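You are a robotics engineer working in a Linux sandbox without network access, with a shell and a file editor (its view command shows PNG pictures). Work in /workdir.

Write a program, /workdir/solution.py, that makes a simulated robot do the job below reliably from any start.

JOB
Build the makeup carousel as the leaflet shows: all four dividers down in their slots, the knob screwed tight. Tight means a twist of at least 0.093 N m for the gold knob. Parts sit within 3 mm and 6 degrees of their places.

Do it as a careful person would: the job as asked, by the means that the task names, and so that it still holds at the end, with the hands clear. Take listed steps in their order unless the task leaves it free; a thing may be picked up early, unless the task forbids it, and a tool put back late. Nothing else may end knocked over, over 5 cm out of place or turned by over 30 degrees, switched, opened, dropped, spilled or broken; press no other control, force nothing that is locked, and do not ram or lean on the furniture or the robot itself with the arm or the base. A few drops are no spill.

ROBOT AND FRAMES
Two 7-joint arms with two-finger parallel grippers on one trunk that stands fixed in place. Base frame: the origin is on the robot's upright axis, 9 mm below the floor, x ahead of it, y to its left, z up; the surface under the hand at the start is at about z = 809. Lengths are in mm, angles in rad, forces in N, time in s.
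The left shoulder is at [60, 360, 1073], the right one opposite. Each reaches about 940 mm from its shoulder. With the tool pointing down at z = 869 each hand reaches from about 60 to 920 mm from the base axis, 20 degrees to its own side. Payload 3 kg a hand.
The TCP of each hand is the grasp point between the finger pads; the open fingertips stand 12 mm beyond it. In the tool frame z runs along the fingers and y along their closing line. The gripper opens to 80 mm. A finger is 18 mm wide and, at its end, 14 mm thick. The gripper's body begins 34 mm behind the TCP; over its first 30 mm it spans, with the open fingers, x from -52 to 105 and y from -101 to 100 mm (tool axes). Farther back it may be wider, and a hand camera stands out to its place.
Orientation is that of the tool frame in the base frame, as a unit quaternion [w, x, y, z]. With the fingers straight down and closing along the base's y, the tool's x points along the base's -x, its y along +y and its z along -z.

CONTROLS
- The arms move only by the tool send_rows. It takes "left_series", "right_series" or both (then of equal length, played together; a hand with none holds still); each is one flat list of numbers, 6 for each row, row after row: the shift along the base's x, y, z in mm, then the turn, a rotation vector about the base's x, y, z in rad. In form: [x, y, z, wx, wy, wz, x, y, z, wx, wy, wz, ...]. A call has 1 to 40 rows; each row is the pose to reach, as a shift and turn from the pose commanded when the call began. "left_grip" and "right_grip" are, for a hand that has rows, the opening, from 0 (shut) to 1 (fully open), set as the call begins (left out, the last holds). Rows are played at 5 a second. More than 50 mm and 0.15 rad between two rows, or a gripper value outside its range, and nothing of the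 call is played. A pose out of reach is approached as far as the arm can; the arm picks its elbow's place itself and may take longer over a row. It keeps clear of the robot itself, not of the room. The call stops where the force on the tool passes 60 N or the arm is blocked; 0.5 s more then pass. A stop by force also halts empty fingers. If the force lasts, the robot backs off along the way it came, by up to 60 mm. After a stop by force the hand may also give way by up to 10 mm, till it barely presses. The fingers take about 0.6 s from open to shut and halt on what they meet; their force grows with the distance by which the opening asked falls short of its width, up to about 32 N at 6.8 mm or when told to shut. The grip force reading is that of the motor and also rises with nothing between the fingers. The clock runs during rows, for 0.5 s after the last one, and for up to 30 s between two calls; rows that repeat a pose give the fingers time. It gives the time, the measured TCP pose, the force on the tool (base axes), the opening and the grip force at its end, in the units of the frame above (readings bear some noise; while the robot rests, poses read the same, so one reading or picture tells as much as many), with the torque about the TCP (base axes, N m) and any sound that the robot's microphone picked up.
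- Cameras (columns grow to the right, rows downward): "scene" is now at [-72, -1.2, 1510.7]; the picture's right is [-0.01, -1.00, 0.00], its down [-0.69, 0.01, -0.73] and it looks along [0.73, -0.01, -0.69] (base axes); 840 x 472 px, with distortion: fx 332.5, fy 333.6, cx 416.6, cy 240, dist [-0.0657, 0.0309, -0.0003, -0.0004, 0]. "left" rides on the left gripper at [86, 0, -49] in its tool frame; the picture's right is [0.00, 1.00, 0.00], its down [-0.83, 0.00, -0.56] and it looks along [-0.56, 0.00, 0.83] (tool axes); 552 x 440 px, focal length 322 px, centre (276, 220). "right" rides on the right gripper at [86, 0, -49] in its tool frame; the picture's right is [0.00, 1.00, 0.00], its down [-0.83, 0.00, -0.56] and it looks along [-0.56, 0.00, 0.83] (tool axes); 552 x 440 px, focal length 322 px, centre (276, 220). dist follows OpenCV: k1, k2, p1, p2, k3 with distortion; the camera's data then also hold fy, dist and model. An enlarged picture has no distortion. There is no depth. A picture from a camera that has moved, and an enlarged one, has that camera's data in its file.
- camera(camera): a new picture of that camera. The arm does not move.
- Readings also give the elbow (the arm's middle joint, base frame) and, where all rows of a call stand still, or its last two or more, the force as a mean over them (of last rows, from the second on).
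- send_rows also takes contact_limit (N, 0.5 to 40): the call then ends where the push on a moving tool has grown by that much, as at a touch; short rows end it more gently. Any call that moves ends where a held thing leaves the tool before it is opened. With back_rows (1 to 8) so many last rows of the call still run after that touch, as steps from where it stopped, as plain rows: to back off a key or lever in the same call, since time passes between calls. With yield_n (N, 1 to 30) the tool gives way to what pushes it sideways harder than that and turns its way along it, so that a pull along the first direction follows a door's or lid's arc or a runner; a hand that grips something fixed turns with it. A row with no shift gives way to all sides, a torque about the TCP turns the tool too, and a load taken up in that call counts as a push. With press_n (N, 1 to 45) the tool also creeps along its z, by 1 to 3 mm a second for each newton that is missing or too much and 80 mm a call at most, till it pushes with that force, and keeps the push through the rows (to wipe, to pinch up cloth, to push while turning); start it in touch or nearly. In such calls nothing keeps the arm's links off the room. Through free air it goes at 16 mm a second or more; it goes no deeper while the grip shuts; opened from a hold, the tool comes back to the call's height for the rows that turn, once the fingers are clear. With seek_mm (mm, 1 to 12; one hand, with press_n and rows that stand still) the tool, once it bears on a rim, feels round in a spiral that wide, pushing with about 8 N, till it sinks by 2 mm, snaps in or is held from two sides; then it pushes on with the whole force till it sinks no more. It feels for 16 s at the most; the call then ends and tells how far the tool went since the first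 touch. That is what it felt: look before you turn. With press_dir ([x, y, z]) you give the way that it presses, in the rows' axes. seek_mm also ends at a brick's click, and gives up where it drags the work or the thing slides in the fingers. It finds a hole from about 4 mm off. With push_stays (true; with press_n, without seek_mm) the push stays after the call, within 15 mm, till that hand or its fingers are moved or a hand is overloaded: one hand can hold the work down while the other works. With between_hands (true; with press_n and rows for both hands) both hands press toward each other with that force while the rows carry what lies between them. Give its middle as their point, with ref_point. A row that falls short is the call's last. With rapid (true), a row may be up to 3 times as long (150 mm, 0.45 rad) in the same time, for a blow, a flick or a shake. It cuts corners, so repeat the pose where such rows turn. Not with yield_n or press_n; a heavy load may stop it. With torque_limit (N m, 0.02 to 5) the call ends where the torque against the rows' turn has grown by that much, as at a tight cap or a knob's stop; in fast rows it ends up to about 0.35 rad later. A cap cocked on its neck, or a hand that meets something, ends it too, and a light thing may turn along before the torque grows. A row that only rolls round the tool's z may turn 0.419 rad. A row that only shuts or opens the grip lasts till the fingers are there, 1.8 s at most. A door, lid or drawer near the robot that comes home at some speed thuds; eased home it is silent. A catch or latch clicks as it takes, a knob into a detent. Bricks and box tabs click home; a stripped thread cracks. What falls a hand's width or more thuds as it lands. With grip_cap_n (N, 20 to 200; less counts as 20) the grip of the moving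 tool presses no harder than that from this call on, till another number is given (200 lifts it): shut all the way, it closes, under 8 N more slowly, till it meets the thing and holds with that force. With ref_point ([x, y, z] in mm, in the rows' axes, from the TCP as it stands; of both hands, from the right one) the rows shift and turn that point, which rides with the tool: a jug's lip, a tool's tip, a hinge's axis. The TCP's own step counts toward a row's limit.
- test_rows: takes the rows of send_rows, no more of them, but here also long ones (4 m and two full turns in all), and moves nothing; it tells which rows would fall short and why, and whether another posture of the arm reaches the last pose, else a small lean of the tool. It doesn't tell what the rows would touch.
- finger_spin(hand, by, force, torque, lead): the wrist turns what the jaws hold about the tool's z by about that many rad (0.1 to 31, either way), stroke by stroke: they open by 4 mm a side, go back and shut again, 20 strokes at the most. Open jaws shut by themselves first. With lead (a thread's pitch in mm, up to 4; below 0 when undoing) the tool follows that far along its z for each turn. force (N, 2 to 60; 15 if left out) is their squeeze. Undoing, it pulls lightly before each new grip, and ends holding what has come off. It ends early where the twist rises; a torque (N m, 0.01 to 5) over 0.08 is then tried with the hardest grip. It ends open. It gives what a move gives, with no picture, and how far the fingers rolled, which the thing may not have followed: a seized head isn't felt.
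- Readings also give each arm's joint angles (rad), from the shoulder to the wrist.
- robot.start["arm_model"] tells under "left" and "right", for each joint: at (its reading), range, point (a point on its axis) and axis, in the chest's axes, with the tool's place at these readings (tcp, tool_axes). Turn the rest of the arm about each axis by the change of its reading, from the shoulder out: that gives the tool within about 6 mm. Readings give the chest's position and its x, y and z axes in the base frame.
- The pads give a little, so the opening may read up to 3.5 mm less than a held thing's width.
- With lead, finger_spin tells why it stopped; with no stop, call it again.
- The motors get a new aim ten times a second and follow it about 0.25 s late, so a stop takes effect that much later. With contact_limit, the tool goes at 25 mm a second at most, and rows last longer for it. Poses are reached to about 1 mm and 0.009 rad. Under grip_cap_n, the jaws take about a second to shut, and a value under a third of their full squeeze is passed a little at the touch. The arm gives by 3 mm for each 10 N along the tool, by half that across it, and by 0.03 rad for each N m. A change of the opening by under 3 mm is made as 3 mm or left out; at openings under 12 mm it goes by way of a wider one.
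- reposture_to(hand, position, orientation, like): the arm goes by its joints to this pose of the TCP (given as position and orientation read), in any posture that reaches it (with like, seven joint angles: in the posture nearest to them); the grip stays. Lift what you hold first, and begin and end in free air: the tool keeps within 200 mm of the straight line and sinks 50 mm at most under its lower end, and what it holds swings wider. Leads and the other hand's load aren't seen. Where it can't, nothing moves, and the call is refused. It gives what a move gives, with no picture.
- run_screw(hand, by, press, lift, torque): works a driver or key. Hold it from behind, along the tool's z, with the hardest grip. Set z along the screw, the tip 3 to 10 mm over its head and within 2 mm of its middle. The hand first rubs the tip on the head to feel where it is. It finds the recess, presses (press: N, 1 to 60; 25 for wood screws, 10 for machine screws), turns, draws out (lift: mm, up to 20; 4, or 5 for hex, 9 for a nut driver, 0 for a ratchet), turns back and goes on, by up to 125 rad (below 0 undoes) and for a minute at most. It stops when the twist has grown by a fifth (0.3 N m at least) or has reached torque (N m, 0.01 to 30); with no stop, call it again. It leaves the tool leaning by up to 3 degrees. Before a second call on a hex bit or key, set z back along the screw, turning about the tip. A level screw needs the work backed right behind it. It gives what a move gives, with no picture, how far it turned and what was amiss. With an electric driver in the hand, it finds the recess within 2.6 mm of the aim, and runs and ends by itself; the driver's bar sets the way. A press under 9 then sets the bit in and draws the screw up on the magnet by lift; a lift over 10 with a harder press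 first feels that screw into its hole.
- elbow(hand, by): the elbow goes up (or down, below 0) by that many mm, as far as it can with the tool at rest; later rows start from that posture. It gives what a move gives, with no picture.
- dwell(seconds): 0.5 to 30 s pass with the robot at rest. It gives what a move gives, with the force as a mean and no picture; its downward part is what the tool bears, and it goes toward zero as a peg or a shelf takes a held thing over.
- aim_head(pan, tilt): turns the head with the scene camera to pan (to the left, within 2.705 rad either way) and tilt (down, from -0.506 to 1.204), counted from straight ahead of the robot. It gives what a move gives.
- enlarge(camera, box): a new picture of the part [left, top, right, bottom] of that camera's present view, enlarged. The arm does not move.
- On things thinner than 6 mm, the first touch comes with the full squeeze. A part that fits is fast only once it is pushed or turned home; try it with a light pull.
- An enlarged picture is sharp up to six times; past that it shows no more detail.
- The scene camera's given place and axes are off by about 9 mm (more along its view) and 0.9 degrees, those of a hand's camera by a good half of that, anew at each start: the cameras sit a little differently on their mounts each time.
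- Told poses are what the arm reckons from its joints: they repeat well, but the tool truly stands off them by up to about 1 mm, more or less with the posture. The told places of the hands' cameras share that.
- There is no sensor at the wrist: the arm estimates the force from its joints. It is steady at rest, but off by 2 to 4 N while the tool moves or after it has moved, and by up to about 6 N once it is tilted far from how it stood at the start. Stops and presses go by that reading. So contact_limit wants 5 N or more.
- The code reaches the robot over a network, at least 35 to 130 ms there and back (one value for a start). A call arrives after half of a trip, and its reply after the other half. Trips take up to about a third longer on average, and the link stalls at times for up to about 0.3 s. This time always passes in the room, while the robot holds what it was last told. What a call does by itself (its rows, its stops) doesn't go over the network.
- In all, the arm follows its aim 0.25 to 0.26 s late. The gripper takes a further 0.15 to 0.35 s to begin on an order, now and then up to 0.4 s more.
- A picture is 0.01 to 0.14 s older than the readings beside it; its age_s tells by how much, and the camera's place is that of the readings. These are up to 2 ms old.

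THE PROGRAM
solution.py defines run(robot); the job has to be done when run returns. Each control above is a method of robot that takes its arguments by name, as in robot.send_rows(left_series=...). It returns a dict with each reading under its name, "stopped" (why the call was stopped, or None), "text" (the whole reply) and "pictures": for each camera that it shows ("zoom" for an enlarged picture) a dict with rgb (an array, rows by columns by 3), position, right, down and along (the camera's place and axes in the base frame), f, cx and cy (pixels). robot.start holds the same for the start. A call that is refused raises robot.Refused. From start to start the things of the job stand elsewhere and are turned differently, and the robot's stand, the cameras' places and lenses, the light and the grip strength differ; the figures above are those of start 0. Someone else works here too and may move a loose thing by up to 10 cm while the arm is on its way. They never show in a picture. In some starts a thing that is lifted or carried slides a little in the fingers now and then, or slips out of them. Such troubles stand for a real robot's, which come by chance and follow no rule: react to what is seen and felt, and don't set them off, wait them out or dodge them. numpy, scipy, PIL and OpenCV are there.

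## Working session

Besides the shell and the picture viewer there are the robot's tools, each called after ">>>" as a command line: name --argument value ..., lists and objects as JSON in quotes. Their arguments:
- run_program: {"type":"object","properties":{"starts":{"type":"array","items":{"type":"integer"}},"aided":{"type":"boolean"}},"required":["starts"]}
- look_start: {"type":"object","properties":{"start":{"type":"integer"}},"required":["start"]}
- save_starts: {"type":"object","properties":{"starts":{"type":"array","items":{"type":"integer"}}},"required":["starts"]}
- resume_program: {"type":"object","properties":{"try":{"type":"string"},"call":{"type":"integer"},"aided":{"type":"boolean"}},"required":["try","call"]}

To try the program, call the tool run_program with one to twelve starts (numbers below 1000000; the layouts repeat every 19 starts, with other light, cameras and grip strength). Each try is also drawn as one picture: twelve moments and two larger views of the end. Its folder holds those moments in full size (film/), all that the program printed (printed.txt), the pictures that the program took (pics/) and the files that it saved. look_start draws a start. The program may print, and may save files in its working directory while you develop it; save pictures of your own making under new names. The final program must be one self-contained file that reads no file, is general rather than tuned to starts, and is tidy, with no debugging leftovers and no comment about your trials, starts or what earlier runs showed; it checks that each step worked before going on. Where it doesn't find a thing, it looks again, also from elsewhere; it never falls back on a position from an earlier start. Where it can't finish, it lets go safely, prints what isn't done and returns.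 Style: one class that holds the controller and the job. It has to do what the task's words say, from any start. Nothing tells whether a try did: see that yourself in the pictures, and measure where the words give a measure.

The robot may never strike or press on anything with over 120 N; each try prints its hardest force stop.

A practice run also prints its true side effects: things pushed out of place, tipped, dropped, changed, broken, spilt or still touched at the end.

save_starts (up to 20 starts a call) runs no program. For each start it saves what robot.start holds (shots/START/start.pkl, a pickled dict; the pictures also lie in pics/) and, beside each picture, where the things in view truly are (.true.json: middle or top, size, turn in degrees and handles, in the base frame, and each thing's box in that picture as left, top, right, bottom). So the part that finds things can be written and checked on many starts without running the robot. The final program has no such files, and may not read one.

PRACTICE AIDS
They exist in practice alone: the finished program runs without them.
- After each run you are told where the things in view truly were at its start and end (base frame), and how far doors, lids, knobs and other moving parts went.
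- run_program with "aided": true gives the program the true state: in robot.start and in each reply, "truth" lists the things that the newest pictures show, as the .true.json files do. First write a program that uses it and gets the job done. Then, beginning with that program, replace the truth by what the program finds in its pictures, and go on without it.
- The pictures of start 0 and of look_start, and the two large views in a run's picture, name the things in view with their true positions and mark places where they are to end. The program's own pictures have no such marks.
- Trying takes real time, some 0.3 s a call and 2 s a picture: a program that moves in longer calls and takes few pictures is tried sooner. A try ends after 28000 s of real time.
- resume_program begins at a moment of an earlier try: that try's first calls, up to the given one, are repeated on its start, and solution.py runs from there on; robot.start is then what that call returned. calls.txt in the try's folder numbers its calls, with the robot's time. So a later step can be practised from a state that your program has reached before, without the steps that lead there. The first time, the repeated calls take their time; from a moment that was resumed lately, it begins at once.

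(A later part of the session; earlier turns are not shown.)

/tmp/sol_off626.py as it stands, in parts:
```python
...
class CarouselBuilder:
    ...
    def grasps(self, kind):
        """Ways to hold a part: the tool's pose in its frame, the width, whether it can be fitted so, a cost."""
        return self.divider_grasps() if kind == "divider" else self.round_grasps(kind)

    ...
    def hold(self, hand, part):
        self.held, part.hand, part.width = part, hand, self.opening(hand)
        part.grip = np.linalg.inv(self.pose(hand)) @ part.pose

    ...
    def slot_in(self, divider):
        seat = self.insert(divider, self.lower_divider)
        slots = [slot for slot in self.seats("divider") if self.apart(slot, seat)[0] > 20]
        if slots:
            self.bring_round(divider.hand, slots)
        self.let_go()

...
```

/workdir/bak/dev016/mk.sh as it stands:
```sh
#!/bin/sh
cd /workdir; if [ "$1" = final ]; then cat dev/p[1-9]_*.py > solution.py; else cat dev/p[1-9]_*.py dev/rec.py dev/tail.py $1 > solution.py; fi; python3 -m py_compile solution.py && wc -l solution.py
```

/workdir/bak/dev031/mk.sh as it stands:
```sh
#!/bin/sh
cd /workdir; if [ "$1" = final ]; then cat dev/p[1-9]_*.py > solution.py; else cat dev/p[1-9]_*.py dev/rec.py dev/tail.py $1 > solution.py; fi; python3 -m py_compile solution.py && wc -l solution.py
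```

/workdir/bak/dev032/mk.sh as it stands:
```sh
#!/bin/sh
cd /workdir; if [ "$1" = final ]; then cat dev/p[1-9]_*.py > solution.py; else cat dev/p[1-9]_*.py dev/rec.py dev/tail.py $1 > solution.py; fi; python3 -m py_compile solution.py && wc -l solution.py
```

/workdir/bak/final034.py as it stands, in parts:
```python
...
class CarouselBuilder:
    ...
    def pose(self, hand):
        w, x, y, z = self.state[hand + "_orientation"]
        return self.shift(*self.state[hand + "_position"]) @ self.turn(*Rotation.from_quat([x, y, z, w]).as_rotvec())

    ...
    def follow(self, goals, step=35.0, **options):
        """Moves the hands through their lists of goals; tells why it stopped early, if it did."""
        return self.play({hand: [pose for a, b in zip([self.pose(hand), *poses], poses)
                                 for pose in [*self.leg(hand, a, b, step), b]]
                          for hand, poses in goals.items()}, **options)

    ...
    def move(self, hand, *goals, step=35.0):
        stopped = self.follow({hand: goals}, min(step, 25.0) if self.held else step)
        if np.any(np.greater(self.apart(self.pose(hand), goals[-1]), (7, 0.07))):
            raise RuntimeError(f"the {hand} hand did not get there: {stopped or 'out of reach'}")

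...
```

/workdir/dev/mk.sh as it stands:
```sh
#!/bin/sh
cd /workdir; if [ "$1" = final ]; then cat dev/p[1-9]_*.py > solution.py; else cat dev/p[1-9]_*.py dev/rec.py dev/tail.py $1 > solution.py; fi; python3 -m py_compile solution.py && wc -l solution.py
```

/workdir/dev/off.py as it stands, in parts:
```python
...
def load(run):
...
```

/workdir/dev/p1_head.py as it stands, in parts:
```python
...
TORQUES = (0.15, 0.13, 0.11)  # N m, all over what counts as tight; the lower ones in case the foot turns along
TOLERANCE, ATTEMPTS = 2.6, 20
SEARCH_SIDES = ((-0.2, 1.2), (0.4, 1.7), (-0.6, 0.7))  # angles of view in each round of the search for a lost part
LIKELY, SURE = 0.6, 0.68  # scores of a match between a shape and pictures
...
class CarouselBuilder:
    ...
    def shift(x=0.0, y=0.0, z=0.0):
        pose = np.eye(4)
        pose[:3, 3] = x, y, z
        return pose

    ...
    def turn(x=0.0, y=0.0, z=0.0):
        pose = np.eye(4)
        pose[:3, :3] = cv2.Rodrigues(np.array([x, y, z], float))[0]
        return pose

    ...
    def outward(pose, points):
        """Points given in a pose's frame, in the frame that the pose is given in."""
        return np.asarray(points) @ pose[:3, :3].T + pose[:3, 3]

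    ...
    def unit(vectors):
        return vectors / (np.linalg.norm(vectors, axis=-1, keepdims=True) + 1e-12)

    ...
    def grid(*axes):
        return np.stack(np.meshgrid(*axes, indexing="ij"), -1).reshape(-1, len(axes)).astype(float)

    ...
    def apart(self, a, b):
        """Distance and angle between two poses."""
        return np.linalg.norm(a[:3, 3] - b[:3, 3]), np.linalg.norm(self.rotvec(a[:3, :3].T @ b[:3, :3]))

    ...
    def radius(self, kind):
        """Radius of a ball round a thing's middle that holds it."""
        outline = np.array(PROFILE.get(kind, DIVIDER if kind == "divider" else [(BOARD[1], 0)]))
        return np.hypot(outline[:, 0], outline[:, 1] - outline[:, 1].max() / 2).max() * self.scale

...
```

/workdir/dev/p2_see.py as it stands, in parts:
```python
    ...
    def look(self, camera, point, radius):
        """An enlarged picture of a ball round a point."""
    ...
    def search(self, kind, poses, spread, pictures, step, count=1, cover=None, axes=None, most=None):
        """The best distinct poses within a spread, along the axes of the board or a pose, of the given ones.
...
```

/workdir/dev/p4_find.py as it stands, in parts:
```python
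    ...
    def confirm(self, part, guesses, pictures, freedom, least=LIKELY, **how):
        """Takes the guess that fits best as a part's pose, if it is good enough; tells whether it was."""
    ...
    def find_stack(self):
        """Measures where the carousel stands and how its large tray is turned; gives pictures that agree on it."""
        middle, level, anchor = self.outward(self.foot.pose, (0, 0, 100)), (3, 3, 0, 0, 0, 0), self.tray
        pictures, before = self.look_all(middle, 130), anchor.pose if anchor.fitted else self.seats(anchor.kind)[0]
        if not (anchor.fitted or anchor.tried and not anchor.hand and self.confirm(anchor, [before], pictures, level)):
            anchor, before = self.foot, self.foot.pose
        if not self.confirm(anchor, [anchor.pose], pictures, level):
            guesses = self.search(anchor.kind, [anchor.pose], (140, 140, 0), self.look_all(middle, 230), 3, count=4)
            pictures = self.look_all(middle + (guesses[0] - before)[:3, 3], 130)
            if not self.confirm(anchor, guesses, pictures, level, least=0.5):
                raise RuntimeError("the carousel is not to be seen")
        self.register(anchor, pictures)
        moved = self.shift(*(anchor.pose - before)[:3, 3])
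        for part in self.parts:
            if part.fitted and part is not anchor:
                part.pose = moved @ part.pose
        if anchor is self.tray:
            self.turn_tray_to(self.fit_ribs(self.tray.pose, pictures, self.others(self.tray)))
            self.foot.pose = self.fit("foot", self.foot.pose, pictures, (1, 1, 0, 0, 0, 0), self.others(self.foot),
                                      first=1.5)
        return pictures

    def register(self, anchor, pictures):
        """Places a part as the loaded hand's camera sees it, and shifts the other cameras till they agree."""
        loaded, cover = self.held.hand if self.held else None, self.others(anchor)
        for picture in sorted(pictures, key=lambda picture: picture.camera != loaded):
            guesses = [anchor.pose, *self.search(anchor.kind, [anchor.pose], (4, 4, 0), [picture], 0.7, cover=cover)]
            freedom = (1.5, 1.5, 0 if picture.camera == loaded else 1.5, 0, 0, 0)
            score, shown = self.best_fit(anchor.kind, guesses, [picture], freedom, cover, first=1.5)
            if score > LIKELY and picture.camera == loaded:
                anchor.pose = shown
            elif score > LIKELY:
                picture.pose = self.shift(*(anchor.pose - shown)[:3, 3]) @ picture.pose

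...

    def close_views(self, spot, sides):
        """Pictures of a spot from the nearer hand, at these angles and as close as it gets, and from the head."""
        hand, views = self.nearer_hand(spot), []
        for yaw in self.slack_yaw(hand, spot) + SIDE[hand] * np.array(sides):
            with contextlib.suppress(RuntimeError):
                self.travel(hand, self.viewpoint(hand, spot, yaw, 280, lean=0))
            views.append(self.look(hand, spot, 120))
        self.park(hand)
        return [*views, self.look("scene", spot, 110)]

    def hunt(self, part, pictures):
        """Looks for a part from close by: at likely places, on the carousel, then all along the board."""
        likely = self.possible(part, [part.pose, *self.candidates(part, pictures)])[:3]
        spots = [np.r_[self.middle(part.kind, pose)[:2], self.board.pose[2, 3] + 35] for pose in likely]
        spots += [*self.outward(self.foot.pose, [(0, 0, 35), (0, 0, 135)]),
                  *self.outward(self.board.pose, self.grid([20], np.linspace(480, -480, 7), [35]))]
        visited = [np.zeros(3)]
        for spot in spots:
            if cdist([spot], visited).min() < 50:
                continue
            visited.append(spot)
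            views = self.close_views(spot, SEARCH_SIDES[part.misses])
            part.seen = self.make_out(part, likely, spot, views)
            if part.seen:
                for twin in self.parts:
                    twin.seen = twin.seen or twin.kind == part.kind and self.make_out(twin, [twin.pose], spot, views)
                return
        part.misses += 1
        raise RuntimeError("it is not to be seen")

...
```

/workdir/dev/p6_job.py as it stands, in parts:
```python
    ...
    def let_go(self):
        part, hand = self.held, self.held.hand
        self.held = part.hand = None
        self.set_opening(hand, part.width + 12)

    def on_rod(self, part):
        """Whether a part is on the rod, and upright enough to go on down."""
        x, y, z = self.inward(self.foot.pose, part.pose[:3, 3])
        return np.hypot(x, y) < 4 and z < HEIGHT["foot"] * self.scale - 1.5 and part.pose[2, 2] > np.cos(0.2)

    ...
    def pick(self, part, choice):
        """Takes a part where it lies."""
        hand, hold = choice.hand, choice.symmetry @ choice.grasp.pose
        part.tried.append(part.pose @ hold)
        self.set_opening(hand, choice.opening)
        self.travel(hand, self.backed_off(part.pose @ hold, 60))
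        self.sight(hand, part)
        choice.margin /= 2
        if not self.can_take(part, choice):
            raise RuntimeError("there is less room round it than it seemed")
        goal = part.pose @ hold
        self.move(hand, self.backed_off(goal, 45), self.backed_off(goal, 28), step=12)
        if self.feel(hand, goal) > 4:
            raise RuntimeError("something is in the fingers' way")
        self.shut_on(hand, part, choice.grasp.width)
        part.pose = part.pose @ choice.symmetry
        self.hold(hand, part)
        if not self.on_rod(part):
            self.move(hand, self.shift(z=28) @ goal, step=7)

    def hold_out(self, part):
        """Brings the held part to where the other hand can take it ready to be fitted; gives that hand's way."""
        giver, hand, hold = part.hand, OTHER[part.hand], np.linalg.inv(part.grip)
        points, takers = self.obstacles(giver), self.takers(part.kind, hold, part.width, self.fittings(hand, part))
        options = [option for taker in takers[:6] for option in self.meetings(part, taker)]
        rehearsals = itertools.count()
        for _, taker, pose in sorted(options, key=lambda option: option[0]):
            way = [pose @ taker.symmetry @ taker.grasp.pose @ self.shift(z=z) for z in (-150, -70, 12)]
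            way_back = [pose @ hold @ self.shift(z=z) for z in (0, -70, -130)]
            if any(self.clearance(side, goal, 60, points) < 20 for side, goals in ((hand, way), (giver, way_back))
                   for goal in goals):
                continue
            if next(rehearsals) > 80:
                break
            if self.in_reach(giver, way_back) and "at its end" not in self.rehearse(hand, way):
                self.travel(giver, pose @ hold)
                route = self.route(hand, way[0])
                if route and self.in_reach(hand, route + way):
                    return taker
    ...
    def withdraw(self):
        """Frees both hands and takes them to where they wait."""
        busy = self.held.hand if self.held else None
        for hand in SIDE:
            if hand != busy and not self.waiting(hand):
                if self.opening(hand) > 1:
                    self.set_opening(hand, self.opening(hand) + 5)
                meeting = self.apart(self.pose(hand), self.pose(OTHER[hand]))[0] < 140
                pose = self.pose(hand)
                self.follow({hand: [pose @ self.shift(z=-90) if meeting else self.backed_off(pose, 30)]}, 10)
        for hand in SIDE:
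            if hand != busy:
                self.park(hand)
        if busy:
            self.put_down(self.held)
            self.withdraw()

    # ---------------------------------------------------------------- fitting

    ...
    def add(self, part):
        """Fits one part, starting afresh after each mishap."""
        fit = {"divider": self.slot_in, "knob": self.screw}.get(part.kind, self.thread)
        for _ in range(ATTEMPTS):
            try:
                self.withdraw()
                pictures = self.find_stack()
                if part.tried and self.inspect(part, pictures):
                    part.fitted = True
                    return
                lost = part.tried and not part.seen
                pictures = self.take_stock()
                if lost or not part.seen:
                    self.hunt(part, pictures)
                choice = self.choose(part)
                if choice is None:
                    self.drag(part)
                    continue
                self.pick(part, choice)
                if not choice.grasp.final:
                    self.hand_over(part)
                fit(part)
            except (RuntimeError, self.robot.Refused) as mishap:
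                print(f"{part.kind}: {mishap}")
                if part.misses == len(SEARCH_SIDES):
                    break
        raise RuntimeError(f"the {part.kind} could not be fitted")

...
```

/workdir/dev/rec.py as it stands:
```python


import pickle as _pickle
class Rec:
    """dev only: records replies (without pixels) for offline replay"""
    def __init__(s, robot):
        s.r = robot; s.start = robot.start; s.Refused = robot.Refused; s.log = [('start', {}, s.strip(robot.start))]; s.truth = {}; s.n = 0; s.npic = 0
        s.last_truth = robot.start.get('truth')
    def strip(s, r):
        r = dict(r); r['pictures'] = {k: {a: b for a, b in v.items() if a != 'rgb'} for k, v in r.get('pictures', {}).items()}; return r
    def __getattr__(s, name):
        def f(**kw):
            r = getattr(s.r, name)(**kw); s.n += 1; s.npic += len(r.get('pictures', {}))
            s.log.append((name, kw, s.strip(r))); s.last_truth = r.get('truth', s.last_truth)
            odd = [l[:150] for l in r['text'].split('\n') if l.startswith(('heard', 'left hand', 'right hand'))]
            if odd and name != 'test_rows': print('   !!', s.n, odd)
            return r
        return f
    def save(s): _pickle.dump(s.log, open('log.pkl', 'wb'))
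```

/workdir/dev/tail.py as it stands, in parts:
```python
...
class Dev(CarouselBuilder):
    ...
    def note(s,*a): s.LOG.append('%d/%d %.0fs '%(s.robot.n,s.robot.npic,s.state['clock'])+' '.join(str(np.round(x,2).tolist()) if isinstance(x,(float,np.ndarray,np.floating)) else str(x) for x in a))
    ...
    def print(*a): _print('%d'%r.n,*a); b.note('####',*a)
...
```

>>> resume_program --try "035_start212" --call 183 --aided true

```text
start 212: the program ran to its end; ended at 421 s after 15 calls; force stops 0; side effects: mc divider1 is still touched; picture: runs/036_start212/film.png
truly, at the start (base frame, mm): carousel foot middle [589.0, 3.0, 881.0], turned 152.0 degrees; steel bearing middle [533.0, -139.0, 803.0], turned -144.0 degrees; large carousel tray middle [559.0, 203.0, 823.0], turned -179.0 degrees; gold spacer middle [569.0, -218.0, 818.0], turned 78.0 degrees; small carousel tray middle [648.0, -158.0, 812.0], turned -86.0 degrees; pink lipstick plate middle [654.0, -380.0, 806.0], turned -175.0 degrees; pink divider middle [512.0, 356.0, 821.0], turned -86.0 degrees; pink divider middle [559.0, 359.0, 821.0], turned -86.0 degrees; pink divider middle [605.0, 362.0, 821.0], turned -86.0 degrees; pink divider middle [651.0, 365.0, 821.0], turned -86.0 degrees; gold knob middle [558.0, -335.0, 814.0], turned -49.0 degrees; dabber dish middle [795.0, -233.0, 881.0], slid to -0.0 (shut 0.0, open 4.0); spare toothbrush head middle [743.0, 319.0, 829.0], turned -86.0 degrees; spare toothbrush head middle [741.0, 349.0, 829.0], turned -86.0 degrees; carousel work board middle [592.0, 22.0, 801.0], turned -86.0 degrees; polish remover dabber middle [795.0, -233.0, 832.0], turned -86.0 degrees
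truly, at the end (base frame, mm): carousel foot middle [593.0, 3.0, 881.0], turned 151.0 degrees; large carousel tray middle [593.0, 2.0, 845.0], turned 161.0 degrees; gold spacer middle [571.0, -217.0, 818.0], turned 77.0 degrees; small carousel tray middle [651.0, -158.0, 812.0], turned -87.0 degrees; pink lipstick plate middle [654.0, -380.0, 806.0], turned -176.0 degrees; pink divider middle [607.0, 43.0, 847.0], turned -108.0 degrees; pink divider middle [565.0, 347.0, 876.0], turned -86.0 degrees; pink divider middle [613.0, 393.0, 821.0], turned -87.0 degrees; pink divider middle [661.0, 386.0, 821.0], turned -88.0 degrees; gold knob middle [558.0, -334.0, 814.0], turned -50.0 degrees; spare toothbrush head middle [741.0, 349.0, 829.0], turned -86.0 degrees; spare toothbrush head middle [743.0, 319.0, 829.0], turned -86.0 degrees; tweezers middle [744.0, 414.0, 794.0], turned -6.0 degrees; pacifier middle [737.0, 535.0, 814.0], turned -86.0 degrees; eyelash curler middle [811.0, 415.0, 794.0], turned 12.0 degrees; makeup drawer middle [675.0, 458.0, 650.0], slid to 0.0 (shut 0.0, open 425.0)
truly, parts that move: dabber dish slides from 0 (shut) to 4 (open) mm: -0 at the start, -0 to -0 on the way, -0 at the end; nail care drawer slides from 0 (shut) to 425 (open) mm: 31.2 at the start, 31.2 to 31.2 on the way, 31.2 at the end; makeup drawer slides from 0 (shut) to 425 (open) mm: 0 at the start, 0 to 0 on the way, 0 at the end
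er7': ([562.0, 347.0, 824.0], 9, None)}
dwell [558.5, 360.4, 841.7] [-2.8, -1.0, 0.9] [0.16, 0.45, 0.05] 2.8 None {'carousel foot0': ([590.0, 3.0, 881.0], 0, None), 'pink divider7': ([562.0, 347.0, 824.0], 9, None)}
cam [558.5, 360.4, 841.7] [-2.8, -0.8, 0.7] [0.14, 0.38, 0.07] 2.9 None {'carousel foot0': ([590.0, 3.0, 881.0], 0, None), 'pink divider7': ([562.0, 347.0, 824.0], 9, None)}
up [558.8, 360.5, 842.0] [-1.3, 1.2, -11.4] [-0.04, 0.35, 0.06] 2.8 None {'carousel foot0': ([590.0, 2.0, 881.0], 0, None), 'pink divider7': ([562.0, 347.0, 824.0], 9, None)}
up [559.4, 360.2, 846.0] [1.2, 1.1, -12.7] [-0.15, 0.5, -0.05] 2.8 None {'carousel foot0': ([591.0, 2.0, 883.0], 0, None), 'pink divider7': ([563.0, 346.0, 828.0], 9, None)}
up [559.8, 360.5, 850.7] [-0.4, -2.3, -12.6] [-0.16, 0.34, 0.01] 2.8 None {'carousel foot0': ([591.0, 1.0, 885.0], 1, None), 'pink divider7': ([563.0, 346.0, 833.0], 10, None)}
up [559.6, 360.2, 854.6] [-2.4, -1.0, -13.5] [-0.04, 0.02, 0.09] 2.6 None {'carousel foot0': ([591.0, 1.0, 887.0], 1, None), 'pink divider7': ([563.0, 346.0, 837.0], 10, None)}
up [559.7, 360.2, 858.3] [-1.9, -4.2, -12.2] [-0.05, 0.21, 0.1] 2.5 None {'carousel foot0': ([591.0, 1.0, 889.0], 1, None), 'pink divider7': ([563.0, 346.0, 840.0], 10, None)}
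up [560.2, 360.3, 865.3] [-0.8, -6.4, -13.3] [0.03, 0.18, 0.04] 2.5 None {'carousel foot0': ([592.0, 0.0, 892.0], 2, None), 'pink divider7': ([564.0, 346.0, 847.0], 11, None)}
up [560.1, 360.4, 869.7] [-0.1, -5.6, -12.7] [0.11, 0.23, 0.09] 2.4 None {'carousel foot0': ([592.0, 0.0, 894.0], 2, None), 'pink divider7': ([564.0, 346.0, 852.0], 11, None)}
cam [560.1, 360.4, 869.7] [-0.1, -5.6, -12.7] [0.11, 0.23, 0.09] 2.4 None {'carousel foot0': ([592.0, 0.0, 894.0], 2, None), 'pink divider7': ([564.0, 346.0, 852.0], 11, None)}
up [559.6, 360.1, 877.6] [-0.6, -3.5, -11.6] [0.0, 0.2, -0.02] 2.3 None {'carousel foot0': ([592.0, -1.0, 898.0], 2, None), 'pink divider7': ([564.0, 346.0, 860.0], 12, None)}
up [560.1, 360.5, 886.7] [-1.5, -0.7, -3.7] [0.04, -0.27, 0.19] 2.2 None {'carousel foot0': ([593.0, -1.0, 899.0], 3, None), 'pink divider7': ([565.0, 347.0, 869.0], 13, None)}
up [560.0, 360.5, 894.0] [2.1, -1.1, -0.5] [0.25, 0.15, 0.11] 2.2 None {'carousel foot0': ([593.0, 3.0, 881.0], 0, None), 'pink divider7': ([565.0, 347.0, 876.0], 14, None)}
cam [560.0, 360.5, 894.0] [2.1, -1.1, -0.5] [0.25, 0.15, 0.11] 2.2 None {'carousel foot0': ([593.0, 3.0, 881.0], 0, None), 'pink divider7': ([565.0, 347.0, 876.0], 14, None)}
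```

```bash
cd /workdir && python3 - <<'E'
import glob,pickle,numpy as np
rows=[]
for f in sorted(glob.glob('runs/0[23]*/log.pkl')):
    try: L=pickle.load(open(f,'rb'))
    except Exception: continue
    M=[(n,k,r) for n,k,r in L if n=='send_rows']
    for i in range(3,len(M)-1):
        for h in('left','right'):
            if M[i][1].get(h+'_grip')==0 and M[i][2][h+'_opening']>1.5 and h+'_series' in M[i+1][1]:
                s=np.reshape(M[i+1][1][h+'_series'],(-1,6))[-1]
                if 22<s[2]<32 and 'contact_limit' not in M[i+1][1] and not M[i+1][2]['stopped']:
                    rows.append((M[i][2][h+'_opening'],M[i+1][2][h+'_force'][2],M[i-2][2][h+'_force'][2],M[i][2][h+'_force'][2],f))
A=np.array([r[:4] for r in rows]); print(len(A))
for name,m in(('divider',A[:,0]<6),('other',A[:,0]>=6)):
    for tag,v in(('after',A[m,1]),('after-air',A[m,1]-A[m,2]),('after-shut',A[m,1]-A[m,3])):
        print(name,m.sum(),tag,np.percentile(v,[0,1,5,50,95,100]).round(1))
print([r for r in rows if r[1]<-6])
E
cat > solution.py <<'E'
import numpy as np
def run(robot):
    def show(tag,r):
        c=robot.camera(camera='scene')
        T=[(np.round(t['centre']).astype(int).tolist(),t.get('tilt')) for i,t in enumerate(c.get('truth',[])) if t['name'] in('carousel foot',) or (t['name']=='pink divider' and abs(t['centre'][0]-559)<25)]
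        print(tag,r['left_position'],r['left_force'],r['left_moment'],r['left_opening'],r.get('stopped'),T)
    robot.enlarge(camera='left',box=[180,150,380,310])
    r=robot.send_rows(left_series=[x for z in (2,4,6,6) for x in (0,0,z,0,0,0)]); show('up',r)
    for ax in (1,0,2):
        rows=[]
        for a in 0.04*np.array([1,2,3,2,1,0,-1,-2,-3,-2,-1,0,0]):
            w=[0,0,0]; w[ax]=float(a); rows+=[0,0,0]+w
        r=robot.send_rows(left_series=rows,ref_point=[0,-12,-37]); show('rock%d'%ax,r)
        r=robot.send_rows(left_series=[x for z in (2,2) for x in (0,0,z,0,0,0)]); show('up',r)
    robot.enlarge(camera='left',box=[180,150,380,310])
E
```

```text
461
divider 174 after [-3.2 -2.8 -2.5 -0.5  1.6  3.6]
divider 174 after-air [-5.  -4.1 -3.2 -0.9  0.8  1.7]
divider 174 after-shut [-5.7 -4.3 -3.5 -1.2  0.7  1.7]
other 287 after [-5.4 -4.  -3.3 -1.1  1.   3.2]
other 287 after-air [-5.9 -4.5 -3.7 -1.5  0.6  2. ]
other 287 after-shut [-8.5 -6.7 -5.1 -1.9  0.1  2.3]
[]
```

>>> resume_program --try "035_start212" --call 183 --aided true

```text
start 212: the program ran to its end; ended at 424 s after 16 calls; force stops 0; side effects: mc divider1 is still touched; picture: runs/037_start212/film.png
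truly, at the start (base frame, mm): carousel foot middle [589.0, 3.0, 881.0], turned 152.0 degrees; steel bearing middle [533.0, -139.0, 803.0], turned -144.0 degrees; large carousel tray middle [559.0, 203.0, 823.0], turned -179.0 degrees; gold spacer middle [569.0, -218.0, 818.0], turned 78.0 degrees; small carousel tray middle [648.0, -158.0, 812.0], turned -86.0 degrees; pink lipstick plate middle [654.0, -380.0, 806.0], turned -175.0 degrees; pink divider middle [512.0, 356.0, 821.0], turned -86.0 degrees; pink divider middle [559.0, 359.0, 821.0], turned -86.0 degrees; pink divider middle [605.0, 362.0, 821.0], turned -86.0 degrees; pink divider middle [651.0, 365.0, 821.0], turned -86.0 degrees; gold knob middle [558.0, -335.0, 814.0], turned -49.0 degrees; dabber dish middle [795.0, -233.0, 881.0], slid to -0.0 (shut 0.0, open 4.0); spare toothbrush head middle [743.0, 319.0, 829.0], turned -86.0 degrees; spare toothbrush head middle [741.0, 349.0, 829.0], turned -86.0 degrees; carousel work board middle [592.0, 22.0, 801.0], turned -86.0 degrees; polish remover dabber middle [795.0, -233.0, 832.0], turned -86.0 degrees
truly, at the end (base frame, mm): carousel foot middle [593.0, 2.0, 881.0], turned 151.0 degrees; large carousel tray middle [593.0, 3.0, 845.0], turned 161.0 degrees; gold spacer middle [571.0, -218.0, 818.0], turned 77.0 degrees; small carousel tray middle [650.0, -159.0, 812.0], turned -87.0 degrees; pink lipstick plate middle [654.0, -381.0, 806.0], turned -176.0 degrees; pink divider middle [607.0, 43.0, 847.0], turned -109.0 degrees; pink divider middle [565.0, 347.0, 836.0], turned -86.0 degrees; pink divider middle [616.0, 362.0, 821.0], turned -87.0 degrees; pink divider middle [662.0, 364.0, 821.0], turned -87.0 degrees; gold knob middle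 [558.0, -335.0, 814.0], turned -50.0 degrees; spare toothbrush head middle [741.0, 349.0, 829.0], turned -86.0 degrees; spare toothbrush head middle [743.0, 319.0, 829.0], turned -86.0 degrees; tweezers middle [744.0, 414.0, 794.0], turned -6.0 degrees; pacifier middle [737.0, 535.0, 814.0], turned -86.0 degrees; makeup drawer middle [675.0, 458.0, 650.0], slid to 0.0 (shut 0.0, open 425.0); eyelash curler middle [811.0, 415.0, 794.0], turned 12.0 degrees
truly, parts that move: dabber dish slides from 0 (shut) to 4 (open) mm: -0 at the start, -0 to -0 on the way, -0 at the end; makeup drawer slides from 0 (shut) to 425 (open) mm: 0 at the start, 0 to 0 on the way, 0 at the end
up [559.2, 360.3, 844.0] [-0.9, 0.8, -11.4] [-0.03, 0.4, 0.07] 2.8 None [([591, 2, 882], 0), ([563, 347, 826], 9)]
rock1 [559.7, 360.4, 848.0] [-1.5, -0.7, -1.2] [0.08, -0.21, 0.25] 2.2 None [([593, 2, 881], 0), ([565, 347, 830], 14)]
up [559.5, 360.2, 850.0] [-0.4, -2.7, -0.9] [0.24, -0.13, 0.18] 2.2 None [([593, 2, 881], 0), ([565, 347, 832], 14)]
rock0 [559.4, 360.7, 849.8] [-1.3, -0.9, -2.0] [0.09, -0.26, 0.24] 2.2 None [([593, 2, 881], 0), ([565, 347, 832], 14)]
up [559.7, 360.6, 851.8] [-1.2, 0.0, -1.8] [0.04, -0.13, 0.17] 2.2 None [([593, 2, 881], 0), ([565, 347, 834], 14)]
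rock2 [559.8, 360.7, 851.3] [-3.0, -1.7, -0.9] [0.22, -0.28, 0.18] 2.2 None [([593, 2, 881], 0), ([565, 347, 833], 14)]
up [559.9, 360.6, 853.6] [-2.2, -1.1, -1.0] [0.26, -0.22, 0.28] 2.2 None [([593, 2, 881], 0), ([565, 347, 836], 14)]
```

```bash
cd /workdir && cp bak/final034.py solution.py && mkdir -p bak/dev034 && cp dev/p[1-6]_*.py bak/dev034/ && grep -n -A8 "def lookout\|def search" dev/p2_see.py | cut -c1-150 && python3 - <<'E'
def sub(f,a,b):
    s=open(f).read(); assert s.count(a)==1,(f,a,s.count(a)); open(f,'w').write(s.replace(a,b))
sub('dev/p1_head.py','TOLERANCE, ATTEMPTS = 2.6, 20\n','SNAG = 8  # N; a pull that is more than any part weighs, with the reading\'s error\nTOLERANCE, ATTEMPTS = 2.6, 20\n')
sub('dev/p6_job.py','''        if not self.on_rod(part):
            self.move(hand, self.shift(z=28) @ goal, step=7)
''','''        if not self.on_rod(part):
            self.lift(part, goal)

    def rises(self, hand, goal):
        """Raises a hand; tells whether no more than a part hangs on it."""
        self.follow({hand: [goal]}, 7)
        return -self.state[hand + "_force"][2] < SNAG and self.apart(self.pose(hand), goal)[0] < 7

    def lift(self, part, start):
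        """Lifts the held part off its place; one that is caught there is rocked till it comes loose."""
        hand, skin, across = part.hand, self.skin(part.kind, part.pose), start[:3, 1]
        pivot = self.shift(*skin[skin[:, 2] < skin[:, 2].min() + 3].mean(0))
        for sway, axis in itertools.product((4.5, 6, 7), (self.unit(np.cross(across, (0, 0, 1))), across)):
            if all(self.rises(hand, self.shift(z=z) @ start) for z in (7, 28)):
                return
            tilts = [self.turn(*side * axis * sway / self.radius(part.kind)) for side in (0, 1, -1, 0)]
            self.follow({hand: [self.shift(z=7) @ pivot @ tilt @ np.linalg.inv(pivot) @ start for tilt in tilts]}, 4)
        self.follow({hand: [start]}, 4)
        self.let_go()
        raise RuntimeError("it is caught where it lies")
''')
sub('dev/p6_job.py','''                self.withdraw()
                pictures = self.find_stack()
''','''                self.withdraw()
                pictures = self.seek_stack()
''')
sub('dev/p6_job.py','if part.misses == len(SEARCH_SIDES):','if len(SEARCH_SIDES) in (part.misses, self.foot.misses):')
sub('dev/p4_find.py','''        moved = self.shift(*(anchor.pose - before)[:3, 3])
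        for part in self.parts:
            if part.fitted and part is not anchor:
                part.pose = moved @ part.pose
        if anchor is self.tray:
''','''        self.shift_stack(anchor, before)
        if anchor is self.tray:
''')
sub('dev/p4_find.py','''    def register(self, anchor, pictures):
''','''    def seek_stack(self):
        """Measures the carousel; if it is not near where it stood, looks for it from close by, all along the board."""
        with contextlib.suppress(RuntimeError):
            return self.find_stack()
        anchor = self.tray if self.tray.fitted else self.foot
        before = anchor.pose
        for spot in sorted(self.spots_along_board(), key=lambda spot: np.linalg.norm(spot - before[:3, 3])):
            views = self.close_views(spot, SEARCH_SIDES[self.foot.misses], 200)
            there = self.shift(*(spot - before[:3, 3])[:2]) @ before
            guesses = self.search(anchor.kind, [there], (160, 120, 0), views, 3, count=4)
            if self.confirm(anchor, guesses, views, (3, 3, 0, 0, 0, 0)):
                self.shift_stack(anchor, before)
                return self.find_stack()
        self.foot.misses += 1
        raise RuntimeError("the carousel is not to be seen")

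    def shift_stack(self, anchor, before):
        """Notes that all fitted parts have moved as one of them has."""
        for part in self.parts:
            if part.fitted and part is not anchor:
                part.pose = self.shift(*(anchor.pose - before)[:3, 3]) @ part.pose

    def register(self, anchor, pictures):
''')
sub('dev/p4_find.py','''    def close_views(self, spot, sides):''','''    def spots_along_board(self):
        return self.outward(self.board.pose, self.grid([20], np.linspace(480, -480, 7), [35]))

    def close_views(self, spot, sides, radius=120):''')
sub('dev/p4_find.py','views.append(self.look(hand, spot, 120))','views.append(self.look(hand, spot, radius))')
sub('dev/p4_find.py','self.look("scene", spot, 110)]','self.look("scene", spot, radius - 10)]')
sub('dev/p4_find.py','''        spots += [*self.outward(self.foot.pose, [(0, 0, 35), (0, 0, 135)]),
                  *self.outward(self.board.pose, self.grid([20], np.linspace(480, -480, 7), [35]))]
''','''        spots += [*self.outward(self.foot.pose, [(0, 0, 35), (0, 0, 135)]), *self.spots_along_board()]
''')
E
cat > /tmp/extra.py <<'E'


class Probe(Dev):
    """dev only: forgets where the carousel stands, to practise the search for it"""
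    def add(s,part):
        if part.kind=='small tray': raise RuntimeError('practice ends')
        if part.kind=='spacer':
            s.withdraw(); was=s.foot.pose[:3,3].copy()
            for p in s.parts:
                if p.fitted: p.pose=s.shift(-40,260)@p.pose
            s.seek_stack(); print('sought',(s.foot.pose[:3,3]-was).round(1))
        super().add(part)
    def rises(s,hand,goal):
        r=super().rises(hand,goal); s.note('  rises',r,s.state[hand+'_force'])
        if not r: print('snag',s.state[hand+'_force'])
        return r
Dev=Probe
E
sh dev/mk.sh /tmp/extra.py; awk 'length>120' dev/p[1-6]_*.py
```

```text
157:    def search(self, kind, poses, spread, pictures, step, count=1, cover=None, axes=None, most=None):
158-        """The best distinct poses within a spread, along the axes of the board or a pose, of the given ones.
159-
160-        With most, only that many places in each tile of the spread are tried, chosen by their colour.
161-        """
162-        axes = (self.board.pose if axes is None else axes)[:3, :3]
163-        ranges = [np.arange(-(reach // step), reach // step + 1) * step for reach in spread]
164-        pieces = [np.array_split(values, 1 + len(values) // 40) for values in ranges]
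165-        hits = []
--
261:    def lookout(self, hand, x=410, y=385, z=1135, yaw=0.9, lean=0.5):
262-        """A pose high over the counter's front, looking inward; the default is where a hand waits."""
263-        return self.shift(x, SIDE[hand] * y + self.gaze_point()[1] / 2, z) @ self.tool(-SIDE[hand] * yaw, lean)
264-
265-    def calibration_pictures(self, attempt):
266-        pictures = [self.picture(hand, self.robot.camera(camera=hand)["pictures"][hand]) for hand in SIDE]
267-        for view in ((520, 190, 1130, 0.3, 0.25), (580, 300, 1210, 0.6, 0.15), (500, 350, 1090, 0.9, 0.4),
268-                     (410, 300, 1110, 0.3, 0.25)):
269-            view = np.add(view, attempt * np.array([15, 30, 10, -0.1, 0]))
1850 solution.py
```

>>> run_program --starts '[212]' --aided true

```text
start 212: the program ran to its end; ended at 645 s after 338 calls; force stops 0; side effects: none; picture: runs/038_start212/film.png
truly, at the start (base frame, mm): carousel foot middle [589.0, 3.0, 881.0], turned 152.0 degrees; steel bearing middle [533.0, -139.0, 803.0], turned -144.0 degrees; large carousel tray middle [559.0, 203.0, 823.0], turned -179.0 degrees; gold spacer middle [569.0, -218.0, 818.0], turned 78.0 degrees; small carousel tray middle [648.0, -158.0, 812.0], turned -86.0 degrees; pink lipstick plate middle [654.0, -380.0, 806.0], turned -175.0 degrees; pink divider middle [512.0, 356.0, 821.0], turned -86.0 degrees; pink divider middle [559.0, 359.0, 821.0], turned -86.0 degrees; pink divider middle [605.0, 362.0, 821.0], turned -86.0 degrees; pink divider middle [651.0, 365.0, 821.0], turned -86.0 degrees; gold knob middle [558.0, -335.0, 814.0], turned -49.0 degrees; dabber dish middle [795.0, -233.0, 881.0], slid to -0.0 (shut 0.0, open 4.0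); spare toothbrush head middle [743.0, 319.0, 829.0], turned -86.0 degrees; spare toothbrush head middle [741.0, 349.0, 829.0], turned -86.0 degrees; carousel work board middle [592.0, 22.0, 801.0], turned -86.0 degrees; polish remover dabber middle [795.0, -233.0, 832.0], turned -86.0 degrees
truly, at the end (base frame, mm): carousel foot middle [589.0, 4.0, 881.0], turned 151.0 degrees; large carousel tray middle [588.0, 4.0, 845.0], turned -19.0 degrees; gold spacer middle [589.0, 4.0, 889.0], turned 97.0 degrees; small carousel tray middle [648.0, -158.0, 812.0], turned -86.0 degrees; pink lipstick plate middle [654.0, -380.0, 806.0], turned -175.0 degrees; pink divider middle [575.0, -36.0, 847.0], turned 71.0 degrees; pink divider middle [629.0, -10.0, 847.0], turned 161.0 degrees; pink divider middle [603.0, 46.0, 847.0], turned -109.0 degrees; pink divider middle [548.0, 18.0, 847.0], turned -19.0 degrees; gold knob middle [558.0, -335.0, 814.0], turned -49.0 degrees
truly, parts that move: dabber dish slides from 0 (shut) to 4 (open) mm: -0 at the start, -0 to -0 on the way, -0 at the end; nail care drawer slides from 0 (shut) to 425 (open) mm: 31.2 at the start, 31.2 to 31.2 on the way, 31.2 at the end; wax warmer dial turns from 0 (shut) to 140 (open) degrees: 0 at the start, 0 to 0 on the way, 0 at the end; makeup drawer slides from 0 (shut) to 425 (open) mm: 0 at the start, 0 to 0 on the way, 0 at the end
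303 sought [ 0.2 -0.1  0. ]
338 Stopped: practice ends. Not done: small tray, plate, knob.
[] cpu 211 pics 147 MB 286
```

```bash
cd /workdir && grep -n "inspect divider True\|choose divider" runs/038_start212/log.txt | cut -c1-90 | head -4; grep rises runs/038_start212/log.txt | awk '{print $NF}' | tr '\n' ' '
K=$(grep "choose divider" runs/038_start212/log.txt | sed -n 2p | cut -d/ -f1)
cat > /tmp/body.py <<'E'
class Probe(Dev):
    def find_kit(s):
        now=dict(s.robot.start); super().find_kit(); s.state.update({k:v for k,v in now.items() if k!='pictures'})
        d=s.dividers[1]; d.seen=False; d.tried=[np.eye(4)]
    def rises(s,hand,goal):
        r=super().rises(hand,goal); s.note('  rises',r,s.state[hand+'_force'])
        if not r: print('snag',s.state[hand+'_force'])
        return r
Dev=Probe
E
python3 dev/res.py 038_start212 $K /tmp/body.py
```

```text
33:108/54 192s choose divider left final True cost 0.0 open 18.6 [511.9, 370.59, 840.71, -
46:140/63 269s   confirm inspect divider True 0.79 3 err [1.9, -0.3, 0.6] tilt 1/0
47:140/63 269s inspect divider True [0.07, 0.31, 0.28]
49:147/69 269s choose divider left final True cost 0.01 open 18.6 [558.45, 373.68, 840.71,
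-0.5] -0.2] -2.1] -4.9] -3.5] -3.7] -2.7] -2.2] -2.4] -2.6] -2.2] -1.9] 0.7] 0.2] 1859 solution.py
resume 038_start212 at call 146
```

>>> resume_program --try "035_start212" --call 162 --aided true

```text
start 212: the program ran to its end; ended at 1150 s after 327 calls; force stops 0; side effects: none; picture: runs/039_start212/film.png
truly, at the start (base frame, mm): carousel foot middle [589.0, 3.0, 881.0], turned 152.0 degrees; steel bearing middle [533.0, -139.0, 803.0], turned -144.0 degrees; large carousel tray middle [559.0, 203.0, 823.0], turned -179.0 degrees; gold spacer middle [569.0, -218.0, 818.0], turned 78.0 degrees; small carousel tray middle [648.0, -158.0, 812.0], turned -86.0 degrees; pink lipstick plate middle [654.0, -380.0, 806.0], turned -175.0 degrees; pink divider middle [512.0, 356.0, 821.0], turned -86.0 degrees; pink divider middle [559.0, 359.0, 821.0], turned -86.0 degrees; pink divider middle [605.0, 362.0, 821.0], turned -86.0 degrees; pink divider middle [651.0, 365.0, 821.0], turned -86.0 degrees; gold knob middle [558.0, -335.0, 814.0], turned -49.0 degrees; dabber dish middle [795.0, -233.0, 881.0], slid to -0.0 (shut 0.0, open 4.0); spare toothbrush head middle [743.0, 319.0, 829.0], turned -86.0 degrees; spare toothbrush head middle [741.0, 349.0, 829.0], turned -86.0 degrees; carousel work board middle [592.0, 22.0, 801.0], turned -86.0 degrees; polish remover dabber middle [795.0, -233.0, 832.0], turned -86.0 degrees
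truly, at the end (base frame, mm): carousel foot middle [583.0, 7.0, 881.0], turned 140.0 degrees; large carousel tray middle [583.0, 6.0, 845.0], turned -27.0 degrees; gold spacer middle [582.0, 7.0, 889.0], turned 88.0 degrees; small carousel tray middle [583.0, 7.0, 922.0], turned -95.0 degrees; pink lipstick plate middle [583.0, 7.0, 943.0], turned 176.0 degrees; pink divider middle [564.0, -31.0, 847.0], turned 63.0 degrees; pink divider middle [621.0, -13.0, 847.0], turned 153.0 degrees; pink divider middle [602.0, 44.0, 847.0], turned -117.0 degrees; pink divider middle [545.0, 26.0, 847.0], turned -27.0 degrees; gold knob middle [583.0, 7.0, 968.0], turned 73.0 degrees
truly, parts that move: dabber dish slides from 0 (shut) to 4 (open) mm: -0 at the start, -0 to -0 on the way, -0 at the end; nail care drawer slides from 0 (shut) to 425 (open) mm: 31.2 at the start, 31.2 to 31.2 on the way, 31.2 at the end; makeup drawer slides from 0 (shut) to 425 (open) mm: 0 at the start, 0 to 0 on the way, 0 at the end
327 The carousel is built and its knob is tight.
[] cpu 377 pics 128 MB 245
```

```bash
cd /workdir && head -16 runs/039_start212/log.txt | cut -c1-150; grep rises runs/039_start212/log.txt | awk '{print $NF}' | tr '\n' ' '; grep -B6 -A1 "rises.*-4.9" runs/038_start212/log.txt | cut -c1-120
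```

```text
18/13 12s gauge 101.42 [589.87, 3.28, 799.28] err [0.9, 0.3, 1.2] tilt 0/0
31/18 57s gauge 100.97 [589.69, 3.4, 799.16] err [0.7, 0.4, 0.8] tilt 0/0
34/21 57s   confirm find_stack foot True 0.83 3 err [0.9, 0.9, 0.8] tilt 0/0
38/24 57s choose bearing right final True cost 0.02 open 62.65 [532.95, -137.17, 814.73, -0.6, -0.4, 2.16] cpu 19.98
42/25 99s   confirm sight bearing True 0.96 1 err [-0.4, 0.1, 0.2] tilt 0/0
44/25 104s   feel short 0.52 [1.1, 1.1, 0.6] 
46/25 107s   rises True [0.6, 1.2, -0.5]
47/25 109s   rises True [0.8, 0.5, -0.2]
49/27 109s   confirm find_stack foot True 0.85 2 err [1.4, 0.2, 0.8] tilt 0/0
54/30 114s   confirm find_stack foot True 0.91 3 err [1.5, -0.1, 0.8] tilt 0/0
54/30 114s   confirm measure_grip bearing True 0.85 3 err [-0.5, 0.9, -2.9] tilt 1/0
54/30 114s   grip [-8.53, 0.01, 11.78] d [-3.01, -0.18, 2.17] [0.02, 0.93, 0.0] 45.4
58/30 125s   feel short 0.54 [-0.4, 1.4, -0.2] 
66/33 135s   confirm find_stack foot True 0.81 3 err [1.0, 0.8, 0.8] tilt 0/0
66/33 135s   confirm inspect bearing True 0.81 3 err [0.8, 1.2, 0.2] tilt 0/0
66/33 135s inspect bearing True [-0.19, 0.43, 0.9]
-0.5] -0.2] -2.1] -4.9] -3.5] -3.7] -1.9] -1.6] -0.9] -2.8] -2.2] -2.7] 0.3] 0.4] 0.1] -0.3] 0.5] 0.2] -0.1] 0.1] 66/33 135s inspect bearing True [-0.19, 0.43, 0.9]
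69/36 135s   confirm find_stack foot True 0.77 3 err [1.0, 0.8, 0.8] tilt 0/0
73/39 135s choose large tray left final True cost 0.02 open 43.06 [557.67, 201.35, 854.73, 0.54, -0.47, -2.29] cpu 1.93
77/40 151s   confirm sight large tray True 0.93 1 err [0.6, 0.9, 0.1] tilt 0/0
79/40 157s   feel short 1.29 [0.0, -3.1, -0.3] 
81/40 160s   rises True [0.1, -1.4, -2.1]
82/40 162s   rises True [0.5, -2.4, -4.9]
84/42 162s   confirm find_stack foot True 0.78 2 err [0.1, -0.3, 0.8] tilt 0/0
```

```bash
cd /workdir && sed -n 47,72p runs/039_start212/log.txt | cut -c1-150
```

```text
140/63 269s inspect divider True [0.07, 0.31, 0.28]
143/66 269s   confirm find_stack large tray True 0.89 3 err [1.8, -0.3, -0.1] tilt 0/0
3/3 311s   confirm find_stack large tray True 0.89 3 err [2.4, 0.2, -0.1] tilt 0/0
3/3 311s   confirm inspect divider False 0.16 3 
3/3 311s inspect divider False [-100.44, 326.63, -25.09]
13/9 364s   confirm make_out divider False 0.83 3 
13/9 364s   confirm make_out divider True 0.83 3 err [0.8, 0.5, 0.6] tilt 1/0
13/9 364s hunted cpu 157.44
14/9 364s choose divider left final True cost 0.01 open 18.6 [559.49, 361.59, 840.7, -0.3, -0.04, -1.51] cpu 21.0
18/10 402s   confirm sight divider True 0.94 1 err [0.2, 1.3, 0.0] tilt 0/0
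20/10 407s   feel short 0.54 [0.5, 0.7, 0.8] 
22/10 409s   rises True [-2.7, -2.5, -1.9]
23/10 411s   rises True [-1.1, -1.8, -1.6]
25/12 411s   confirm find_stack large tray True 0.9 2 err [2.2, 0.2, -0.1] tilt 0/0
31/15 422s   confirm find_stack large tray True 0.85 3 err [1.6, 0.8, -0.1] tilt 0/0
31/15 422s   confirm measure_grip divider True 0.79 3 err [1.0, 0.6, 1.1] tilt 0/0
31/15 422s   grip [-8.92, -0.02, 23.46] d [0.1, -0.23, 0.26] [0.37, 0.49, -0.13] 2.2
34/15 432s   feel short 0.59 [1.2, -2.3, 0.4] 
35/15 435s   feel short 1.1 [0.3, -1.1, 1.2] 
36/15 437s   feel short 10.89 [-1.5, -2.2, 1.4] STOP
42/18 441s   confirm find_stack large tray True 0.66 3 err [4.7, -2.0, -0.1] tilt 0/0
42/18 441s   confirm measure_grip divider True 0.76 3 err [0.8, 0.5, 0.1] tilt 7/6
42/18 441s   grip [-6.44, -0.26, 28.87] d [2.47, -0.23, 5.4] [0.19, 7.75, -0.08] 2.2
49/18 457s   feel short 0.64 [-1.9, -1.3, -0.8] 
50/18 460s   feel short 0.54 [-1.9, -1.7, -0.2] 
51/18 462s   feel short 2.2 [1.3, -1.2, 3.2] 
```

```bash
cd /workdir && cat > /tmp/body.py <<'E'
class Probe(Dev):
    def find_kit(s):
        now=dict(s.robot.start); super().find_kit(); s.state.update({k:v for k,v in now.items() if k!='pictures'}); s.LOG.clear()
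        d=s.dividers[1]; d.tried=[np.eye(4)]; d.pose=s.pose('left')@np.linalg.inv(s.grasps('divider')[0].pose); s.hold('left',d)
        try: s.lift(d,s.pose('left')); s.slot_in(d)
        except RuntimeError as e: print(e)
    def rises(s,hand,goal):
        r=super().rises(hand,goal); s.note('  rises',r,s.state[hand+'_force'])
        if not r: print('snag',s.state[hand+'_force'])
        return r
Dev=Probe
E
python3 dev/res.py 038_start212 146 /tmp/body.py
```

```text
1861 solution.py
resume 038_start212 at call 146
```

>>> resume_program --try "035_start212" --call 183 --aided true

```text
start 212: the program ran to its end; ended at 1256 s after 342 calls; force stops 0; side effects: none; picture: runs/040_start212/film.png
truly, at the start (base frame, mm): carousel foot middle [589.0, 3.0, 881.0], turned 152.0 degrees; steel bearing middle [533.0, -139.0, 803.0], turned -144.0 degrees; large carousel tray middle [559.0, 203.0, 823.0], turned -179.0 degrees; gold spacer middle [569.0, -218.0, 818.0], turned 78.0 degrees; small carousel tray middle [648.0, -158.0, 812.0], turned -86.0 degrees; pink lipstick plate middle [654.0, -380.0, 806.0], turned -175.0 degrees; pink divider middle [512.0, 356.0, 821.0], turned -86.0 degrees; pink divider middle [559.0, 359.0, 821.0], turned -86.0 degrees; pink divider middle [605.0, 362.0, 821.0], turned -86.0 degrees; pink divider middle [651.0, 365.0, 821.0], turned -86.0 degrees; gold knob middle [558.0, -335.0, 814.0], turned -49.0 degrees; dabber dish middle [795.0, -233.0, 881.0], slid to -0.0 (shut 0.0, open 4.0); spare toothbrush head middle [743.0, 319.0, 829.0], turned -86.0 degrees; spare toothbrush head middle [741.0, 349.0, 829.0], turned -86.0 degrees; carousel work board middle [592.0, 22.0, 801.0], turned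 -86.0 degrees; polish remover dabber middle [795.0, -233.0, 832.0], turned -86.0 degrees
truly, at the end (base frame, mm): carousel foot middle [591.0, 2.0, 881.0], turned 143.0 degrees; large carousel tray middle [591.0, 2.0, 845.0], turned -27.0 degrees; gold spacer middle [591.0, 2.0, 889.0], turned 91.0 degrees; small carousel tray middle [591.0, 2.0, 922.0], turned -92.0 degrees; pink lipstick plate middle [591.0, 2.0, 943.0], turned 179.0 degrees; pink divider middle [572.0, -36.0, 847.0], turned 64.0 degrees; pink divider middle [629.0, -17.0, 847.0], turned -27.0 degrees; pink divider middle [553.0, 20.0, 847.0], turned -27.0 degrees; pink divider middle [610.0, 39.0, 847.0], turned -116.0 degrees; gold knob middle [591.0, 2.0, 968.0], turned 72.0 degrees
truly, parts that move: dabber dish slides from 0 (shut) to 4 (open) mm: -0 at the start, -0 to -0 on the way, -0 at the end; makeup drawer slides from 0 (shut) to 425 (open) mm: 0 at the start, 0 to 0 on the way, 0 at the end; nail care drawer slides from 0 (shut) to 425 (open) mm: 31.2 at the start, 31.2 to 31.2 on the way, 31.2 at the end; sanitizer box lid turns from 0 (shut) to 100 (open) degrees: -0 at the start, -0 to -0 on the way, -0 at the end
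1 snag [-2.4, -0.8, -11.9]
12 the left hand cannot fit it as it is held
266 plate: it slipped out of the fingers
342 The carousel is built and its knob is tight.
[] cpu 267 pics 129 MB 253
```

```bash
cd /workdir && sh dev/mk.sh final && cp solution.py bak/final041.py && diff bak/final034.py solution.py | grep -c '^[<>]'; grep -c "pickle\|truth\|Probe\|dev only" solution.py; python3 -m pyflakes solution.py 2>&1 | head -3; tail -4 solution.py
```

```text
1761 solution.py
64
0
python3.13: No module named pyflakes


def run(robot):
    CarouselBuilder(robot).build()
```

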